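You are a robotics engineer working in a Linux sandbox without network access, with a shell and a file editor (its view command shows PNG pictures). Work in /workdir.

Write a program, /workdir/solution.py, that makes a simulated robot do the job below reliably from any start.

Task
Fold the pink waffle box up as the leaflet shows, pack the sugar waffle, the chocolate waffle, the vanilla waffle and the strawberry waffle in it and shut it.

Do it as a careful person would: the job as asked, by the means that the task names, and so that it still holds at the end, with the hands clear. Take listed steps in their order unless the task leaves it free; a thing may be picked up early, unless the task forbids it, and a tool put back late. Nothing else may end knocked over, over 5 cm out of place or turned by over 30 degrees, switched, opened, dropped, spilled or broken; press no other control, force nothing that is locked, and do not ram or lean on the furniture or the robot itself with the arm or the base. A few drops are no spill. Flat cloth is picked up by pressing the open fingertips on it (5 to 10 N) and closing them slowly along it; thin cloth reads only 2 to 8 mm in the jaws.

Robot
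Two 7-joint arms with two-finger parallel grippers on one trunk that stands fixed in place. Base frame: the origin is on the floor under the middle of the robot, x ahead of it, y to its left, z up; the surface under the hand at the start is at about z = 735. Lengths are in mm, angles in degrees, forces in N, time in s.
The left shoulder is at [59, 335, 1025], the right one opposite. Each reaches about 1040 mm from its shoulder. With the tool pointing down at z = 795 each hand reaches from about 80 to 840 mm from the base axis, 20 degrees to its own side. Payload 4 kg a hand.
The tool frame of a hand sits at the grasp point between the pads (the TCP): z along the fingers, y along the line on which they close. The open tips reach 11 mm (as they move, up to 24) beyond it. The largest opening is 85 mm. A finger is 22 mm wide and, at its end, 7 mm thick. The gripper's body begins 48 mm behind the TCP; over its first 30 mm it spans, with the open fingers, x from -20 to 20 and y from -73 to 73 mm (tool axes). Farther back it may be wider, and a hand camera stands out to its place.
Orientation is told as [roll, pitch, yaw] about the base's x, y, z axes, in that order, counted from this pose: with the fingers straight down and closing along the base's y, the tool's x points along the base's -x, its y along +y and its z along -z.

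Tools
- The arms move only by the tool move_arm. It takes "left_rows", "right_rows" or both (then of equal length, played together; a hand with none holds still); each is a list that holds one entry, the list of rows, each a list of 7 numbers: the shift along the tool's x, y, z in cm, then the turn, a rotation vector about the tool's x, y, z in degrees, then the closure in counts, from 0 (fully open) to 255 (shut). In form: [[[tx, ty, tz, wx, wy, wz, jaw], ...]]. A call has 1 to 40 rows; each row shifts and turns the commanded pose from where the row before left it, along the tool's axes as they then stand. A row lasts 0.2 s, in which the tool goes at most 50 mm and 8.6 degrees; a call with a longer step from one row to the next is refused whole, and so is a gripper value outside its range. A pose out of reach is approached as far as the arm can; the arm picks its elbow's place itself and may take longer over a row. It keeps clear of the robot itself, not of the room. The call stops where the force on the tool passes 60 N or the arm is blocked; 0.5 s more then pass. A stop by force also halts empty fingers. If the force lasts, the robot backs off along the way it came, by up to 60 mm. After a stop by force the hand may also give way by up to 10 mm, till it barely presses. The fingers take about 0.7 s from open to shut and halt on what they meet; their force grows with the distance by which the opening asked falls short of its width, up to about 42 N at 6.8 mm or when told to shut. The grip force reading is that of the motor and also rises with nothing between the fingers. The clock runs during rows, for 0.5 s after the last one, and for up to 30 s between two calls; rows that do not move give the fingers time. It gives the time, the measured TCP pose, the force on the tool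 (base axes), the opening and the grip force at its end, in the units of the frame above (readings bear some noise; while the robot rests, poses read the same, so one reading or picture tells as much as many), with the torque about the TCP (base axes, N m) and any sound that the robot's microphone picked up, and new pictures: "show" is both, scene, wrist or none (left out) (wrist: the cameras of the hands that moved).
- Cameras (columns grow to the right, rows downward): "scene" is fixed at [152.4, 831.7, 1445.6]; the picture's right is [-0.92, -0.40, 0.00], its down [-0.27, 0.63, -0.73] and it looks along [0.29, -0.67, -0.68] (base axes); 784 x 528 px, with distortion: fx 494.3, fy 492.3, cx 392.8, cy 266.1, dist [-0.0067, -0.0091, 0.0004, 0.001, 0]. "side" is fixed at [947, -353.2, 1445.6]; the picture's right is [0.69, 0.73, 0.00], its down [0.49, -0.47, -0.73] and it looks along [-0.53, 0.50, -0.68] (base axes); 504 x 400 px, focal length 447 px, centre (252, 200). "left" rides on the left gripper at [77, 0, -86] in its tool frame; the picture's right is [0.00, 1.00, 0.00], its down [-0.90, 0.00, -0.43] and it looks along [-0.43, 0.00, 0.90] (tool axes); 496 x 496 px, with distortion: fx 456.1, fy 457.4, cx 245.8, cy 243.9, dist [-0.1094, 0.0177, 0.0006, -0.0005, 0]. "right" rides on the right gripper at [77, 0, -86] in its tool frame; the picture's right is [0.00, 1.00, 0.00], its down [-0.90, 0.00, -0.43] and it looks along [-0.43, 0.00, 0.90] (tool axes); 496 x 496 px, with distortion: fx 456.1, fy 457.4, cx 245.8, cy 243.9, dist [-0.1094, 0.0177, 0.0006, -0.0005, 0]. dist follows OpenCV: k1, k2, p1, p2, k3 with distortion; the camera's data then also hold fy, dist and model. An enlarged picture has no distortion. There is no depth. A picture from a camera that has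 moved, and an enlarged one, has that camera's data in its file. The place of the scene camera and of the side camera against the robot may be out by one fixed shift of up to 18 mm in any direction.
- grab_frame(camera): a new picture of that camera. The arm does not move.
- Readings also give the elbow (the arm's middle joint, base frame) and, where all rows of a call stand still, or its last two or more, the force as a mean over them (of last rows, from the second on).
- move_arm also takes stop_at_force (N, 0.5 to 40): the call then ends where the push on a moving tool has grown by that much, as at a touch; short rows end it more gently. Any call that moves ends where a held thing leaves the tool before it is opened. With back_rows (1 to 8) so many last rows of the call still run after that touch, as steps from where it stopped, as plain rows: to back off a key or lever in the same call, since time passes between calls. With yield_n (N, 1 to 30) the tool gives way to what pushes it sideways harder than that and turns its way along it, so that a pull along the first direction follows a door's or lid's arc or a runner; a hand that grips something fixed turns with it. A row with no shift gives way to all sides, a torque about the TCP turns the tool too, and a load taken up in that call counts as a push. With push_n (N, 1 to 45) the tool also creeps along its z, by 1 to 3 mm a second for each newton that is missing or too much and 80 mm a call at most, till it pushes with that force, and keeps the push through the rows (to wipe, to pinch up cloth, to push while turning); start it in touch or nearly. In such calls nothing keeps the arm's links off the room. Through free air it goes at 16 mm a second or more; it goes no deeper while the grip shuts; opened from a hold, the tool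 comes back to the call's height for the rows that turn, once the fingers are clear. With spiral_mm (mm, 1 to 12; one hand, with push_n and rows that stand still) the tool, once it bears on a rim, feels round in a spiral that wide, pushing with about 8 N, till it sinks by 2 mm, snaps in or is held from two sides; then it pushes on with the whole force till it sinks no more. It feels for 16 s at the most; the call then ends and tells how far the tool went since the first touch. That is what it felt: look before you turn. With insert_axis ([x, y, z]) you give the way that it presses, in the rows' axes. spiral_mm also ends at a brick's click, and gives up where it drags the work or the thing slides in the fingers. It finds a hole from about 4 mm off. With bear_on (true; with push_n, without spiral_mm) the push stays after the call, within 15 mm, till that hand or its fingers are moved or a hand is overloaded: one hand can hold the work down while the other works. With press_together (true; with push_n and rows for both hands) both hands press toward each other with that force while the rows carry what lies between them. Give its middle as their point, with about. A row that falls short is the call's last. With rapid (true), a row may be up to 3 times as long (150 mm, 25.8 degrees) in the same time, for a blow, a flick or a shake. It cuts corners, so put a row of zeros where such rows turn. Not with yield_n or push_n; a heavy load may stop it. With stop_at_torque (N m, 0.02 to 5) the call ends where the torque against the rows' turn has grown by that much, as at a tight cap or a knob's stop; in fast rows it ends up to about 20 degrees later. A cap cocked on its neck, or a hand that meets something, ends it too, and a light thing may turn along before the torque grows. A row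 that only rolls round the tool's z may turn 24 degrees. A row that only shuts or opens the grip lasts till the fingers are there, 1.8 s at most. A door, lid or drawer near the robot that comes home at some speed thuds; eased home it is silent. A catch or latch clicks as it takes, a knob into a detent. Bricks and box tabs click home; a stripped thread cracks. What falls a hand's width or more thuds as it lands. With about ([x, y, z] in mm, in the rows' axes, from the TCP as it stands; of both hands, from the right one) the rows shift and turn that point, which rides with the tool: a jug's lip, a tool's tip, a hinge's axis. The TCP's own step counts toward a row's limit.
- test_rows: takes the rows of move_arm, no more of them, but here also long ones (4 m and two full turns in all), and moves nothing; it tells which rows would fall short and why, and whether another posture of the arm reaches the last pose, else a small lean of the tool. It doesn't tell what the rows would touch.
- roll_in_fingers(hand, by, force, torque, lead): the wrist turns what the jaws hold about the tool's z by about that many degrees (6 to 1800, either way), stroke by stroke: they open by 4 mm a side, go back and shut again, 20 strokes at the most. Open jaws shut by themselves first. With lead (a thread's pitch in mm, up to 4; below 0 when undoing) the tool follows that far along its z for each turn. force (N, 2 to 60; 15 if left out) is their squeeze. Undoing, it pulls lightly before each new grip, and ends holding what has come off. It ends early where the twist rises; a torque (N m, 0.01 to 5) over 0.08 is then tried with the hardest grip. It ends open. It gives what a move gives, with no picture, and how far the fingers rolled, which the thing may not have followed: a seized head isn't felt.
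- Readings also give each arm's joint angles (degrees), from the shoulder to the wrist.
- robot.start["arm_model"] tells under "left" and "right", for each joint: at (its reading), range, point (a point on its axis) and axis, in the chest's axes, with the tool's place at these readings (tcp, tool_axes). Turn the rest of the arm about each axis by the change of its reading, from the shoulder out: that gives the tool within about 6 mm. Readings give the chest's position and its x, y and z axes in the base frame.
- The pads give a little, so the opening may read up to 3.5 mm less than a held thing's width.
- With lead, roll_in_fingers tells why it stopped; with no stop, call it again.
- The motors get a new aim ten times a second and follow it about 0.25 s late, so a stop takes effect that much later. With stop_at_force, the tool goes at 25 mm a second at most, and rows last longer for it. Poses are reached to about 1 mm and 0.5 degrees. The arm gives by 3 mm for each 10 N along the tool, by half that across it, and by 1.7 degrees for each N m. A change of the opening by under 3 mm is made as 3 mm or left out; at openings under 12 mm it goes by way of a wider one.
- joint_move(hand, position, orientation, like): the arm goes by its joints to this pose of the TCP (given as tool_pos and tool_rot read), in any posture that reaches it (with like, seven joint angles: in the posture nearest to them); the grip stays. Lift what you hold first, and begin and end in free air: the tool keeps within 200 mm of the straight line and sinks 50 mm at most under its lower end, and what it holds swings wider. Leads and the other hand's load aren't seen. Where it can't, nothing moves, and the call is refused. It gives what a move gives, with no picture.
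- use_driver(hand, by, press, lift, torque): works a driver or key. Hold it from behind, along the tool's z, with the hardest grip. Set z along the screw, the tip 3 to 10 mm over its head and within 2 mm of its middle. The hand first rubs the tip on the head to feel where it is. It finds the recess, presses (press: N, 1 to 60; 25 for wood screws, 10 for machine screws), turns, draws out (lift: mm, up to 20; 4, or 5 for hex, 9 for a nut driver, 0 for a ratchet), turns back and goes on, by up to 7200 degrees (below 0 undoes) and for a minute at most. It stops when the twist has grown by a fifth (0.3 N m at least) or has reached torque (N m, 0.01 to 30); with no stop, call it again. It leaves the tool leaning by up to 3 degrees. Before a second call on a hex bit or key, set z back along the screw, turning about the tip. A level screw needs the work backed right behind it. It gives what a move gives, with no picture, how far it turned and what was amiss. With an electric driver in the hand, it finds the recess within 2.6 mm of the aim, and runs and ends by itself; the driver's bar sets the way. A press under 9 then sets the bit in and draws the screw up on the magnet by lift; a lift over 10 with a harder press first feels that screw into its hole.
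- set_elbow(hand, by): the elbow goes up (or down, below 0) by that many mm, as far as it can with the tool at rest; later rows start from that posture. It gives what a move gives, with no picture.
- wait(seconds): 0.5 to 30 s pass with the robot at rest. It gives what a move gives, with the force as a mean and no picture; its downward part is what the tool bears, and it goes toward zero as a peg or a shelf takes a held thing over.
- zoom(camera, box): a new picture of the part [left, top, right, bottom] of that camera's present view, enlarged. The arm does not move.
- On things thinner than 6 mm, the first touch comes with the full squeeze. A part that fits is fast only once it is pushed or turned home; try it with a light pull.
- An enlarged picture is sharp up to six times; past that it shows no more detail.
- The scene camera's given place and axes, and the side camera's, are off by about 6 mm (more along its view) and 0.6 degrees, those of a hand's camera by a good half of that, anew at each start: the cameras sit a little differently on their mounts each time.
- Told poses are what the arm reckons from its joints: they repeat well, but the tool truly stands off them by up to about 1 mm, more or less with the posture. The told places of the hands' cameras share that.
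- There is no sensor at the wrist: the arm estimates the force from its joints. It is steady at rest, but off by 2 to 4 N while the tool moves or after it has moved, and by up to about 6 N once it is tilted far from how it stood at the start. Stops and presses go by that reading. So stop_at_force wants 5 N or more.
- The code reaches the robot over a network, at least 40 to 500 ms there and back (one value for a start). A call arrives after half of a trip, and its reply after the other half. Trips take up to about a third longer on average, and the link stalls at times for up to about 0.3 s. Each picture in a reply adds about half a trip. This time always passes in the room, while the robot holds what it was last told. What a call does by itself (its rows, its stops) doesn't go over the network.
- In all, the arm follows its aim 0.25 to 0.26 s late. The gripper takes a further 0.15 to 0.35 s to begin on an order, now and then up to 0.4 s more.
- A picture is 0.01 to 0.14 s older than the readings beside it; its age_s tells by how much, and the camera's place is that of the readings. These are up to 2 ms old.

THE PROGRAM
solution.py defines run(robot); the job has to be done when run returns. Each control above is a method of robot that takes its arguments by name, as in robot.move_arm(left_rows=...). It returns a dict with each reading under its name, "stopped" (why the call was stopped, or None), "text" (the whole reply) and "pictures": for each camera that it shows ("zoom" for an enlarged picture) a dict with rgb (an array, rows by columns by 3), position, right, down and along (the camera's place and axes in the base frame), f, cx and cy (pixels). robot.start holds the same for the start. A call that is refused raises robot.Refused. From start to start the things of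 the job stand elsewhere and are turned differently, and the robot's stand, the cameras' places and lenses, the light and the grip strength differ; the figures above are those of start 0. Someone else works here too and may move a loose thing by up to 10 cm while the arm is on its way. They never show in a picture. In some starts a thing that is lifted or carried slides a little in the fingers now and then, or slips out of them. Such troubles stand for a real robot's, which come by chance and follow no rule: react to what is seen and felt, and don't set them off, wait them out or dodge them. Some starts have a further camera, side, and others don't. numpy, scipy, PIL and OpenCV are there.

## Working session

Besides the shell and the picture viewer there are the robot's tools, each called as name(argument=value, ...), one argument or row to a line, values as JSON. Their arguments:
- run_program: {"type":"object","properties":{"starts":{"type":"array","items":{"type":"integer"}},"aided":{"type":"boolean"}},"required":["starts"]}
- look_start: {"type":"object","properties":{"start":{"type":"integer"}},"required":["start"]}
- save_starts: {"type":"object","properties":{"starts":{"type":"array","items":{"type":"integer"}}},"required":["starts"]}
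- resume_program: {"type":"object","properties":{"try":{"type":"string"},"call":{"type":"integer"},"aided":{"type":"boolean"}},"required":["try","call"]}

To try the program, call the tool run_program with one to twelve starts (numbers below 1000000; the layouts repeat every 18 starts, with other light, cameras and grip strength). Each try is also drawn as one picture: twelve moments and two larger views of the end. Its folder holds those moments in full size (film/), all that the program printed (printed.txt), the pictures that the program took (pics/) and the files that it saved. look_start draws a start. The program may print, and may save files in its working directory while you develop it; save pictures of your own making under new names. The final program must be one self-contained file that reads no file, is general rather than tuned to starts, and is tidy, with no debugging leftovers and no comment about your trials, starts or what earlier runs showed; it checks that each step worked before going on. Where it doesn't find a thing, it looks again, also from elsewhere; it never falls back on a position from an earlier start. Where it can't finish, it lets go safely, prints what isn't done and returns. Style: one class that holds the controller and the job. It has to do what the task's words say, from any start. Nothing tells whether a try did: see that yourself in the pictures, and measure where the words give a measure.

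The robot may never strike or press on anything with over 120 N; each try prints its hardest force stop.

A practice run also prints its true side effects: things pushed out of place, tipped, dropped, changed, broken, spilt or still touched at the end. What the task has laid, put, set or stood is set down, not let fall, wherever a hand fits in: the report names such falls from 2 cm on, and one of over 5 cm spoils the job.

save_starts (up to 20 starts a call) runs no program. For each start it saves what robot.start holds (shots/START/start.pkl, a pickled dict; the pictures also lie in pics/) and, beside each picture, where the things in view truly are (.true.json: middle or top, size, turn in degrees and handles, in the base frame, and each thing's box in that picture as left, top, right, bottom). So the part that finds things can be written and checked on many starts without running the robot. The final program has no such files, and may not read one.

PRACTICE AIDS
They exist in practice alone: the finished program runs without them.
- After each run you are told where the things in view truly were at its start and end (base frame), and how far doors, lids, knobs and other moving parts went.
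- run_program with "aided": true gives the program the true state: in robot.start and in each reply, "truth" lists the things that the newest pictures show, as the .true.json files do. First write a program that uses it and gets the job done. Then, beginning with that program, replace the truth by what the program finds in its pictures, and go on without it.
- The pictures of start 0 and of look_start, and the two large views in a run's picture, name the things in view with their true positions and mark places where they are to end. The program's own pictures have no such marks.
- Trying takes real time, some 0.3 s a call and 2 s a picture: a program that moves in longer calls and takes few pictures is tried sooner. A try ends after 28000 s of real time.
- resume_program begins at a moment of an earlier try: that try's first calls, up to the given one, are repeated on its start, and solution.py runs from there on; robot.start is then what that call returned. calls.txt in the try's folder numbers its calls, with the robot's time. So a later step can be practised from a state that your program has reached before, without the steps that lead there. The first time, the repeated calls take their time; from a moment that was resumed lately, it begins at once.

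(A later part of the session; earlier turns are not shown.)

```bash
cd /workdir && sed -n 860,1120p solution.py
```

```text
            self.move(hand, way + [self.straddle(outer + 2.0, height, TIGHT_PINCH) for height in (8, 8, 10, 12, 14, 16, 16, 16)])
            if 5.0 < self.reading[hand + "_width"] < 10.5:
                self.pinched = True
                self.move(hand, [self.straddle(outer + 2.0, 9.0, TIGHT_PINCH)] * 2 + [self.straddle(outer, 9.0, LOOSE_PINCH)] * 4)
                return
            way = [self.straddle(outer, 16.0, 38.0)] * 4
        raise RuntimeError("the inner wall did not come round")

    def lock_front(self):
        """Presses the rim down beside the pinch, till the inner wall's two tabs have clicked into their slots; that squares the sides.

        A loose pinch lets the wall sink easily, and a tight one draws the tabs off the slots' edges.
        """
        self.lift_off(LEFT)
        axes = self.axes(90, 18)
        aside, over = (self.tip_at(self.at(85, y, WALL + 13), axes, 0.0) for y in (60, RIM / 2 - HALF_Y))
        self.travel(LEFT, *aside, 0.0, height=70.0)
        self.move(LEFT, [over] * 2, step=25.0)
        for pinch, force in ((LOOSE_PINCH, 15.0), (LOOSE_PINCH, 25.0), (TIGHT_PINCH, 25.0), (TIGHT_PINCH, 38.0), (LOOSE_PINCH, 38.0)):
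            if pinch != self.opening[RIGHT]:
                self.move(RIGHT, [(*self.aim[RIGHT], pinch)] * 4)
            self.move(LEFT, [(over[0] - 36.0 * UP, axes)], step=3.0, stop_at_force=force)
            if self.clicks >= 2:
                break
        self.move(LEFT, [over, aside], step=20.0)
        self.move(RIGHT, [(*self.aim[RIGHT], 30.0)] * 4 + [self.straddle(-97.5, 80.0, 30.0)])
        self.angles.update(dict.fromkeys(("far wall", "near wall", "far front ear", "near front ear"), 89.5))
        if self.clicks < 2:
            raise RuntimeError("the inner wall's tabs have not clicked home")

    def make_wall(self, side):
        self.hold(RIGHT, -70 if side > 0 else 30, 0, self.axes(-90, 0, -20), against=(0 if side > 0 else 3, 0))
        self.fold_flap(LEFT, (side * HALF_X, 0), (side, 0), WALL, 144.0, 0.0, dwell=14.0)

    def make_ears(self, end):
        """Swings in those of the two ears at this end of the box that are not yet in."""
        if end > 0:
            self.hold(RIGHT, 0, -35, self.axes(-90, 0, -20), push=20.0)
        else:
            self.hold(LEFT, 0, 88, self.axes(0, 10), push=20.0)
        for side, name in ((1, "far"), (-1, "near")):
            if end > 0 and self.angles[name + " back ear"] < 60.0:
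                self.fold_ear(LEFT, side, end, self.axes(90))
            if end < 0 and self.angles[name + " front ear"] < 60.0:
                self.fold_ear(RIGHT, side, end, self.axes(-90, 0, -12 if side > 0 else 0))

    def make_front(self):
        self.hold(LEFT, 0, 88, self.axes(0, 10))
        if self.angles["front wall"] < 70.0:
            self.clicks = 0
        if not self.pinched and self.angles["front wall"] < 43.0:
            self.raise_front(RIGHT)
            self.roll_front(RIGHT)
        elif not self.pinched:
            self.roll_front(RIGHT, highest=68.0)
        elif self.angles["front wall"] < 70.0:
            self.regain_front(RIGHT)
        else:
            self.travel(RIGHT, *self.straddle(-97.5, 62.0, 46.0), height=70.0)
        self.pinch_front(RIGHT)
        self.lock_front()

    def take_body(self, lean):
        """Takes the box by its far wall, with this lean, to rock its body about the back crease.

        Gives a function for the left hand's pose, of the floor's angle and of how far the hand is raised.
        """
        axes, hinge = self.axes(270, 0, lean), self.at(0, HALF_Y, CARD / 2)
        place = self.at(HALF_X, 60, 20) - tip_reach(0.0) * axes[:, 2]

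        def pose(angle, raised=0.0):
            swing = turn(axes[:, 1], -angle)
            return hinge + swing @ (place - hinge) + raised * UP, swing @ axes

        first = pose(self.angles["floor"])
        self.travel(RIGHT, self.at(-20, -350, 235), self.axes(-90, 0, -35), FULL_OPENING)
        self.approach(LEFT, *first, 30.0)
        self.move(LEFT, [(*first, 0.0)] * 5)
        return pose

    def make_back(self):
        """Folds the back wall against the ears, with the table behind it; the box is left resting on its flat lid.

        The left hand rocks the body up and keeps the crease down, and the right one pushes the floor fully upright.
        """
        pose = self.take_body(-43.0)
        clear, home = (self.tip_at(self.at(0, y, 115), self.axes(-90, 0, -35), FULL_OPENING) for y in (-110.0, HALF_Y - 4.0))
        self.move(LEFT, [pose(*stop) for stop in np.linspace((self.angles["floor"], 0.0), (90.0, -9.0), 24)])
        self.move(RIGHT, [clear])
        self.move(RIGHT, [home], step=10.0)
        self.rest(8.0)
        self.move(RIGHT, [clear], step=20.0)
        self.move(LEFT, [pose(*stop) for stop in np.linspace((90.0, -9.0), (44.0, 0.0), 12)])
        self.move(LEFT, [(*pose(44.0), 30.0)] * 4 + [pose(44.0, 75.0)])

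    def set_upright(self):
        if self.angles["floor"] > 20.0:
            pose = self.take_body(-10.0)
            self.move(LEFT, [pose(angle) for angle in np.linspace(self.angles["floor"], 0.0, 12)])
            self.move(LEFT, [(*pose(0.0), 30.0)] * 4 + [pose(0.0, 75.0)])

    def hold_lid(self, x, y, against, aside):
        """Holds the lid down with the right hand, once the left one has gone aside to this place and yaw."""
        if self.angles["back wall"] > 20.0:
            self.make_back()
            self.check(ON_LID)
        self.travel(LEFT, self.at(*aside[:2], 95), self.axes(aside[2]), 55.0, height=70.0)
        self.hold(RIGHT, x, y, self.axes(-90, 0, -36), against=against)

    def make_wing(self, side):
        middle = LID_Y + 95.0
        self.hold_lid(-62 if side > 0 else 25, middle - 10, (0 if side > 0 else 3, 0), (side * 175, middle, 0))
        self.fold_flap(LEFT, (side * LID_HALF_X, middle), (side, 0), WING, 155.0, 0.0, opening=55.0)

    def make_flap(self):
        """Creases the lid's flap only so far that it still springs against the front wall, which keeps the lid shut."""
        self.hold_lid(0, 195, (0, 3), (0, 370, 270))
        self.fold_flap(LEFT, (0, LID_Y + LID), (0, 1), FLAP, 103.0, 270.0)

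    def lid_pusher(self, angle, gap=0.0):
        """The pose in which the left hand's front finger holds the lid at this angle to the table.

        Up to 90 degrees the back wall swings with the lid. Toward the end the finger comes straight down,
        and the hand's other finger passes behind the back wall, with this gap.
        """
        lean, opening = 33.0, 76.0
        axes = self.axes(180, 0, lean)
        wall, reach = min(angle, 90.0), opening * cos(lean) - 1.0 - gap
        radius = min(140.0, reach / max(-cos(angle), 1e-6))
        contact = np.array([HALF_Y + WALL * cos(wall) + radius * cos(angle) + sin(angle),
                            CARD / 2 + WALL * sin(wall) + radius * sin(angle) - cos(angle)])
        corner = opening / 2 + PAD_THICKNESS * (angle < 180.0 - lean)
        middle = contact + corner * np.array([cos(lean), -sin(lean)])
        return self.at(0, *middle) - tip_reach(opening) * axes[:, 2], axes, opening

    def flap_pusher(self, lid, slope, radius=28.0):
        """The pose in which the right hand's fingertips hold the flap at this slope, with the lid this far open."""
        lean = 28.0
        axes = self.axes(-90, 0, -lean)
        root = np.array([HALF_Y - LID * cos(lid), CARD / 2 + WALL + LID * sin(lid)])
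        contact = root - radius * np.array([cos(slope), sin(slope)]) - [1.0, 0.0]
        middle = contact - PAD_HALF_WIDTH * np.array([cos(lean), sin(lean)])
        return self.at(0, *middle) - tip_reach(FULL_OPENING) * axes[:, 2], axes

    def shut_lid(self):
        """Brings the lid over, tucks its flap in behind the front wall and presses it home."""
        self.hold(RIGHT, 0, -HALF_Y + 1.0, self.axes(-90, 0, -28), push=12.0, level=WALL - 1, height=90.0)
        place, axes, opening = self.lid_pusher(22.0)
        self.travel(LEFT, place + self.along(0, 50, 0), axes, opening, height=190.0)
        self.move(LEFT, [self.lid_pusher(a, 4.0) for a in np.arange(22.0, 123.0, 4.0)])
        self.lift_off(RIGHT)
        self.move(RIGHT, [self.flap_pusher(24.0, 10.0, 75.0)])
        self.move(LEFT, [self.lid_pusher(a, 4.0) for a in np.arange(126.0, 157.0, 3.0)] + [self.lid_pusher(156.0)])
        self.move(RIGHT, [self.flap_pusher(24.0, slope) for slope in np.arange(10.0, 91.0, 5.0)] + [self.flap_pusher(22.0, 88.0, 27.0)])
        for lid, radius in ((20.0, 30.0), (16.0, 30.0), (13.0, 24.0), (10.0, 16.0)):
            self.move(LEFT, [self.lid_pusher(180.0 - lid)])
            self.move(RIGHT, [self.flap_pusher(lid, 88.0, radius)])
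        self.angles["flap"] = 85.0
        self.shift(RIGHT, self.along(0, -70, 30))
        self.move(LEFT, [self.lid_pusher(a) for a in np.arange(172.0, 186.0, 2.0)], stop_at_force=12.0)
        self.rest(6.0)
        self.shift(LEFT, self.along(0, 10, 20), step=5.0)

    # ---------------------------------------------------------------- packing

    def look_down(self, point, height=190.0):
        """A view from the right hand's camera, straight down on a point, or as near to that as the left hand allows."""
        y = min(point[1] - 30.0, self.aim[LEFT][0][1] - 215.0)
        self.travel(RIGHT, np.array([point[0], y, TABLE + height]), attitude(-90, 0, -25), FULL_OPENING)
        return self.take(RIGHT)[0]

    def seek_waffle(self, flavour, places):
        """Looks at these places, then all round the tray, till it finds a waffle; gives its pose and its top's height."""
        around = [self.tray[:2] + offset for offset in ((0, 0), (0, 180), (0, -150), (120, 0), (-80, 0))]
        for place in list(places) + around + [self.box[:2]]:
            view = self.look_down(place, 230.0)
            for pose, top, kind in self.find_waffles(view, place):
                if kind == flavour:
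                    self.locate_tray([view])
                    flat = WAFFLE[2] + (4.0 if on_tray(self.tray, pose) else CARD if self.in_box(pose, 0.0) else 0.0)
                    return pose, top if top > flat + 8.0 else flat
        raise RuntimeError(f"the {flavour} waffle is not to be found")

    def in_box(self, pose, size=WAFFLE):
        """Whether a rectangle of this half size around a pose lies within the walls."""
        corners = within(self.box, placed(pose, grid([-1, 1], [-1, 1], [0]) * size))
        return bool(np.all(np.abs(corners[:, :2]) < (HALF_X, HALF_Y)))

    def waffle_near(self, place, top, leeway):
        """The pose, the top and the flavour of the waffle that the right hand's camera shows this near to a place."""
        for waffle in self.find_waffles(self.take(RIGHT)[0], place, top, reach=90.0):
            if np.linalg.norm(waffle[0][:2] - place[:2]) < leeway:
                return waffle
        raise RuntimeError("the waffle is not where it should be")

    def grip(self):
        """Closes the right hand on a waffle, so that it is held lightly and steadily."""
        place, axes = self.aim[RIGHT]
        opening = GRIP_OPENING
        for _ in range(6):
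            self.move(RIGHT, [(place, axes, 56.0)])
            self.move(RIGHT, [(place, axes, opening)])
            width = self.reading["right_width"]
            self.rest(0.5)
            steady, squeeze = abs(self.reading["right_width"] - width) < 1.0, self.reading["right_gripper_force"]
            if steady and LIGHT_GRIP[0] < squeeze < LIGHT_GRIP[1]:
                self.carrying = True
                return
            opening += -0.8 if steady and squeeze <= LIGHT_GRIP[0] else 0.5
        raise RuntimeError("the fingers get no hold of the waffle")

    def draw_off_wall(self, pose, top):
        """Slides a waffle toward the middle of the box, with the fingertips resting on it."""
        place = np.array([*pose[:2], TABLE + top])
        inward = self.at(0, 0, top) - place
        self.travel(RIGHT, *self.tip_at(place + 35.0 * UP, attitude(-45 + wrap(pose[2] - 45, 180)), 30.0), 30.0, height=70.0)
        self.shift(RIGHT, -37.0 * UP, step=3.0, stop_at_force=6.0)
        self.shift(RIGHT, 25.0 * inward / np.linalg.norm(inward), step=5.0, stop_at_force=8.0)
        self.shift(RIGHT, 50.0 * UP)

    def free_from_wall(self, pose, top):
        """Makes room for the fingers between a waffle and the box's wall; tells whether that was needed."""
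        x, y, _ = within(self.box, np.array([*pose[:2], TABLE]))
        if self.in_box(pose, 0.0) and not self.in_box(pose, FINGER_ROOM):
            self.draw_off_wall(pose, top)
        elif abs(x) < HALF_X + WAFFLE[0] and -52.0 < y + HALF_Y < 0.0:
            self.drag(HANDLES["back wall"][1:], self.box + self.along(0, y + HALF_Y + 75.0, 0))
        else:
            return False
        return True

    def pick(self, flavour, pose, top):
        """Takes a waffle by its long sides, as far down as the fingers get; gives how far their tips are below its top."""
        def grasp(tips):
            return self.tip_at(np.array([*pose[:2], TABLE + tips]), attitude(-45 + wrap(pose[2] + 45, 180)), 50.0)

        opening, bite = (61.0, 6.0) if self.in_box(pose, 0.0) else (64.0, 15.0)
        self.travel(RIGHT, *grasp(top + 45.0), opening, height=70.0)
        pose, top, kind = self.waffle_near(pose, top, 25.0)
        if kind != flavour:
            raise RuntimeError(f"the {flavour} waffle is not where it should be")
        if not self.move(RIGHT, [grasp(top + 20.0), grasp(top + 8.0)], stop_at_force=10.0):
            raise RuntimeError(f"the fingers met something over the {flavour} waffle")
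        pose, *_ = self.waffle_near(pose, top, 8.0)
        if not self.move(RIGHT, [grasp(top + 6.0), grasp(top - bite)], step=4.0, stop_at_force=7.0):
            self.shift(RIGHT, 2.0 * UP)
            bite = grasp(top)[0][2] - self.aim[RIGHT][0][2]
            if bite < 4.0:
                raise RuntimeError(f"the fingers met something at the {flavour} waffle")
        self.grip()
        return bite

    def carry(self, x, y, bite):
        """Takes the waffle to just over a place in the box; it is kept low, and rises only to get over a wall."""
        low, high = CARRYING_HEIGHT, CROSSING_TOP - bite
        self.locate_box(self.take())
        for attempt in range(3):
            before, place = self.box, self.aim[RIGHT][0]
            if attempt == 0 and within(self.box, place)[1] < -HALF_Y - WAFFLE[1]:
                stops = [(-150.0, low), (-129.0, high), (-40.0, high), (-27.0, low), (y, low)]
            elif attempt == 0 and self.in_box((*place[:2], 0.0), 0.0):
```

```bash
cd /workdir && sed -n 1120,1357p solution.py
```

```text
            elif attempt == 0 and self.in_box((*place[:2], 0.0), 0.0):
                stops = [(y, low)]
            else:
                stops = [(y, high), (y, low)]
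            way = [self.tip_at(self.at(x, *stop), self.axes(0), 50.0) for stop in stops]
            self.shift(RIGHT, (way[0][0][2] - place[2]) * UP, step=20.0)
            free = self.move(RIGHT, way)
            self.locate_box(self.take())
            if free and np.linalg.norm(self.box - before) < 6.0:
                return
        raise RuntimeError("the way into the box is not free")

    def lay(self, flavour, bite):
        """Carries the waffle over its bed, sees how it sits in the fingers by now, and sets it down."""
        x, y, lean = BEDS[flavour]
        self.carry(x, y, bite)
        pose, top, _ = self.waffle_near(self.aim[RIGHT][0], CARRYING_HEIGHT + bite, 25.0)
        x -= (pose[:2] - self.aim[RIGHT][0][:2]) @ self.along(1, 0, 0)[:2]
        down = max(LOWEST_HEIGHT, CARD + WAFFLE[2] - (top - CARRYING_HEIGHT))
        way = [self.tip_at(self.at(x, y, tips), self.axes(0, 0, lean), 50.0) for tips in (CARRYING_HEIGHT, down + 20.0, down)]
        self.move(RIGHT, way[:2], step=20.0)
        self.move(RIGHT, way[2:], step=4.0, stop_at_force=7.0)
        self.carrying = False
        self.move(RIGHT, [(*self.aim[RIGHT], 58.0)])
        self.shift(RIGHT, -70.0 * self.aim[RIGHT][1][:, 2])

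    def packed(self):
        """The flavours of the waffles that lie flat in their beds."""
        view, flat = self.look_down(self.at(0, 0, 0)), CARD + WAFFLE[2]
        return {flavour for pose, top, flavour in self.find_waffles(view, self.box, flat, reach=130.0)
                if self.in_box(pose) and top < flat + 8.0 and np.linalg.norm(pose[:2] - self.at(*BEDS[flavour])[:2]) < 15.0}

    def pack(self):
        """Packs the waffles one by one. One that is moved or slips, even into the box, is looked for and taken again."""
        tries, places = dict.fromkeys(BEDS, 0), []
        while True:
            packed = self.packed()
            left = [flavour for flavour in BEDS if flavour not in packed]
            if not left:
                return
            flavour = min(left, key=lambda flavour: tries[flavour] // 3)
            tries[flavour] += 1
            if tries[flavour] > 3:
                raise RuntimeError(f"the {flavour} waffle did not get into the box")
            try:
                pose, top = self.seek_waffle(flavour, places)
                if self.free_from_wall(pose, top):
                    self.check()
                else:
                    self.lay(flavour, self.pick(flavour, pose, top))
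                    places = []
            except RuntimeError as trouble:
                places = [self.aim[RIGHT][0][:2]]
                self.recover(trouble)
                self.check()

    # ---------------------------------------------------------------- room

    def clearance(self, points):
        """For each set of points: the least distance to the leaflet's face and to the tray with its waffles."""
        leaflet, tray = within(self.leaflet, points), np.abs(within(self.tray, points))
        gaps = np.maximum(LEAFLET_SLOPE * leaflet[..., 2] - leaflet[..., 0], np.abs(leaflet[..., 1]) - LEAFLET_HALF_WIDTH - 25.0)
        return np.minimum(gaps, np.max(tray - TRAY - (6.0, 6.0, 18.0), -1)).min(-1)

    def margin(self, step, poses):
        """For each pose of the box: the room that the box and the hands have to spare in this step."""
        margin = self.clearance(placed(poses, self.box_points(floor=0.0)))
        for hand, x, y, z, yaw, lean, opening in STATIONS[step]:
            axes = attitude(yaw, 0.0, lean)
            tcp = np.array([x, y, z]) - tip_reach(opening) * axes[:, 2]
            reach = np.linalg.norm(placed(poses, [tcp - WRIST_TO_TCP * axes[:, 2]])[:, 0] - self.shoulder[hand], axis=1)
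            room = self.clearance(placed(poses, tcp + hand_corners(opening) @ axes.T))
            lever = np.linalg.norm((placed(poses, [[x, y, z]])[:, 0] - self.shoulder[hand])[:, :2], axis=1) * (z == CARD)
            margin = np.min([margin, room, reach - SHORTEST_REACH, LONGEST_REACH - reach, PRESSING_REACH - lever], 0)
        return margin

    def best_place(self, step):
        """A pose for the box that suits this step and as many of the next ones as may be, and has a free way to it."""
        stage, ideal = next(stage for stage in STAGES if step in stage[0])
        poses = np.add(ideal, grid(steps(60.0, 4.0), steps(160.0, 8.0), steps(12.0, 3.0)))
        margins = np.minimum.accumulate([self.margin(name, poses) for name in stage[stage.index(step):]])
        served = np.sum(margins > 3.0, 0)
        worth = 100.0 * served + np.minimum(margins[np.maximum(served - 1, 0), np.arange(len(poses))], 20.0)
        worth -= np.abs(poses - ideal) @ (0.1, 0.05, 0.7)
        points = self.box_points()
        least = min(self.clearance(placed(self.box, points)), 5.0) - 2.0
        for pose in poses[np.argsort(-worth)[:500]]:
            if self.clearance(placed(np.linspace(self.box, pose, 8), points)).min() > least:
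                return pose
        raise RuntimeError(f"there is no room for the step '{step}'")

    def make_room(self, step):
        """Slides the box to a better place if this step can't be done well where it lies."""
        handle = next((handle for panel, (least, *handle) in HANDLES.items() if self.angles[panel] > least), None)
        ideal = next(ideal for stage, ideal in STAGES if step in stage)
        for _ in range(2 if handle else 0):
            margin = self.margin(step, self.box[None])[0]
            askew = abs(self.box[2]) > 15.0 or self.box[0] < ideal[0] - 40.0
            if margin > 10.0 and not askew:
                return
            goal = self.best_place(step)
            no_better = margin > self.margin(step, goal[None])[0] - 6.0
            if no_better and (not askew or np.all(np.abs(goal - self.box) < (12.0, 25.0, 4.0))):
                return
            if handle[0] == LEFT:
                self.travel(RIGHT, np.array([goal[0] - 20.0, min(goal[1], self.box[1]) - 200.0, TABLE + 190.0]), attitude(-90, 0, -35))
            self.drag(handle, goal)
            self.check()

    # ---------------------------------------------------------------- the job

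    def let_go(self):
        """Frees both hands from whatever they do; a waffle that is still held is set down first."""
        if self.carrying:
            self.carrying = False
            self.shift(RIGHT, (TABLE + LOWEST_HEIGHT + tip_reach(50.0) - self.aim[RIGHT][0][2]) * UP, step=5.0, stop_at_force=7.0)
        for hand in (LEFT, RIGHT):
            if hand in self.relief:
                self.lift_off(hand)
            self.aim[hand] = self.pose(hand)
            self.move(hand, [(*self.aim[hand], min(FULL_OPENING, self.reading[hand + "_width"] + 12.0))])
            self.shift(hand, max(0.0, TABLE + 110.0 - self.aim[hand][0][2]) * UP)

    def stand_back(self):
        """Takes the hands off the box, to where their cameras look down on its body and on its lid."""
        for hand in list(self.relief):
            self.lift_off(hand)
        ways = [(LEFT, self.at(0, 230, 250), self.axes(90, 0, 25)), (RIGHT, self.at(0, -120, 235), self.axes(-90, 0, -35))]
        for hand, *pose in ways[::-1] if within(self.box, self.aim[RIGHT][0])[1] > 50.0 else ways:
            self.travel(hand, *pose, FULL_OPENING)

    def recover(self, trouble):
        """Gets both arms free and into their usual postures after a step has gone wrong."""
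        print(f"Trying again: {trouble}.")
        self.let_go()
        self.stand_back()
        for hand in (LEFT, RIGHT):
            self.swing_to(hand, *self.aim[hand])

    def check(self, expected=()):
        """Looks at the box; tells whether these creases stand within their ranges (least, usual, most)."""
        expected = dict(expected)
        self.angles.update({crease: usual for crease, (_, usual, _) in expected.items()})
        for _ in range(3):
            before = self.box
            self.stand_back()
            views = self.take()
            if self.locate_box(views, list(expected)) and np.linalg.norm(self.box - before) < 60.0:
                self.locate_neighbours(views)
                return all(least <= self.angles[crease] <= most for crease, (least, _, most) in expected.items())
        raise RuntimeError("the box is not to be made out")

    def look_round(self, aside):
        """Views of the blank from all sides, and of the tray and the leaflet beside it."""
        y = min(self.box[1] - 380.0, self.aim[LEFT][0][1] - 260.0) - aside
        self.swing_to(RIGHT, np.array([340.0, y, TABLE + 360.0]), attitude(-10.0))
        self.swing_to(LEFT, self.at(0, 90, 320), attitude(15.0))
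        views = self.take(LEFT, RIGHT)
        for x, y, yaw in ((40, 200, 180), (0, 120, 265)):
            self.travel(LEFT, self.at(x, y, 320), attitude(yaw))
            views += self.take(LEFT)
        self.stand_back()
        views += self.take()
        self.travel(RIGHT, self.at(0, -100, 260), attitude(-170.0, 0.0, -20.0))
        return views + self.take(RIGHT)

    def survey(self):
        """Finds the blank, with its lid toward the left, the tray and the leaflet, and trues the cameras on the blank."""
        views = [make_view(*item) for item in self.robot.start["pictures"].items()]
        for aside in (0.0, 80.0, 160.0):
            views = self.balance(views)
            self.box, _ = self.search(views, "pink", self.patch(views, "pink", 300.0), 170.0, 72.0, self.box_points(), step=18.0)
            self.fit_box(views, reaches=(25.0, 12.0))
            try:
                views = self.balance(views + self.look_round(aside))
                self.true_cameras(views)
                self.locate_neighbours(views)
                found = max(map(self.on_table_colour, views)) < 0.06 and self.tray is not None and self.leaflet is not None
                if found and self.clearance(placed(self.box, self.box_points())) > -60.0:
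                    return
            except RuntimeError as trouble:
                print(f"Looking again: {trouble}.")
            self.mounts = {camera: np.zeros(6) for camera in self.mounts}
            self.tray = self.leaflet = None
            views = self.take()
        raise RuntimeError("the blank, the tray and the leaflet were not all found")

    def fold(self, step, action, expected):
        """Does a step till the box shows its result."""
        for _ in range(4):
            try:
                self.make_room(step)
                action()
                if self.check(expected):
                    return
            except RuntimeError as trouble:
                self.recover(trouble)
                self.check(expected)
        raise RuntimeError(f"the step '{step}' did not succeed")

    def plan(self):
        """The steps of the job: their names, what does them, and the angles at which they leave their creases."""
        square, ear, wing, rolled = (78.0, 86.0, 110.0), (55.0, 88.0, 130.0), (80.0, 90.0, 110.0), (30.0, 90.0, 150.0)
        resting = {"floor": (-10.0, 38.0, 70.0), "back wall": (-10.0, 0.0, 70.0)}
        walls = [("far wall", lambda: self.make_wall(1), {"far wall": square}),
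                 ("near wall", lambda: self.make_wall(-1), {"near wall": square})]
        if self.margin("far wall", self.box[None]) < min(0.0, self.margin("near wall", self.box[None])):
            walls.reverse()
        return walls + [
            ("back ears", lambda: self.make_ears(1), {"far back ear": ear, "near back ear": ear}),
            ("front ears", lambda: self.make_ears(-1), {"far front ear": ear, "near front ear": ear}),
            ("front wall", self.make_front, {"front wall": (82.0, 90.0, 98.0), "rim": rolled, "inner wall": rolled}),
            ("back wall", self.make_back, ON_LID),
            ("far wing", lambda: self.make_wing(1), {**resting, "far wing": wing}),
            ("near wing", lambda: self.make_wing(-1), {**resting, "near wing": wing}),
            ("flap", self.make_flap, {**resting, "flap": (45.0, 60.0, 100.0)}),
            ("setting upright", self.set_upright, ON_FLOOR),
            ("packing", self.pack, {}),
            ("lid", self.shut_lid, {"back wall": (80.0, 88.0, 100.0), "lid": (84.0, 93.0, 130.0), "front wall": (70.0, 90.0, 110.0)}),
        ]

    def work(self):
        """Does the job; where it can't be finished, lets go and tells what is left to do."""
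        undone = ["whole job"]
        try:
            self.survey()
            plan = self.plan()
            for index, step in enumerate(plan):
                undone = [name for name, *_ in plan[index:]]
                self.fold(*step)
            print("The box is folded, packed and shut.")
        except (RuntimeError, self.robot.Refused) as trouble:
            print(f"Giving up: {trouble}. Not done: {', '.join(undone)}.")
            self.let_go()


def run(robot):
    WaffleBoxJob(robot).work()
```

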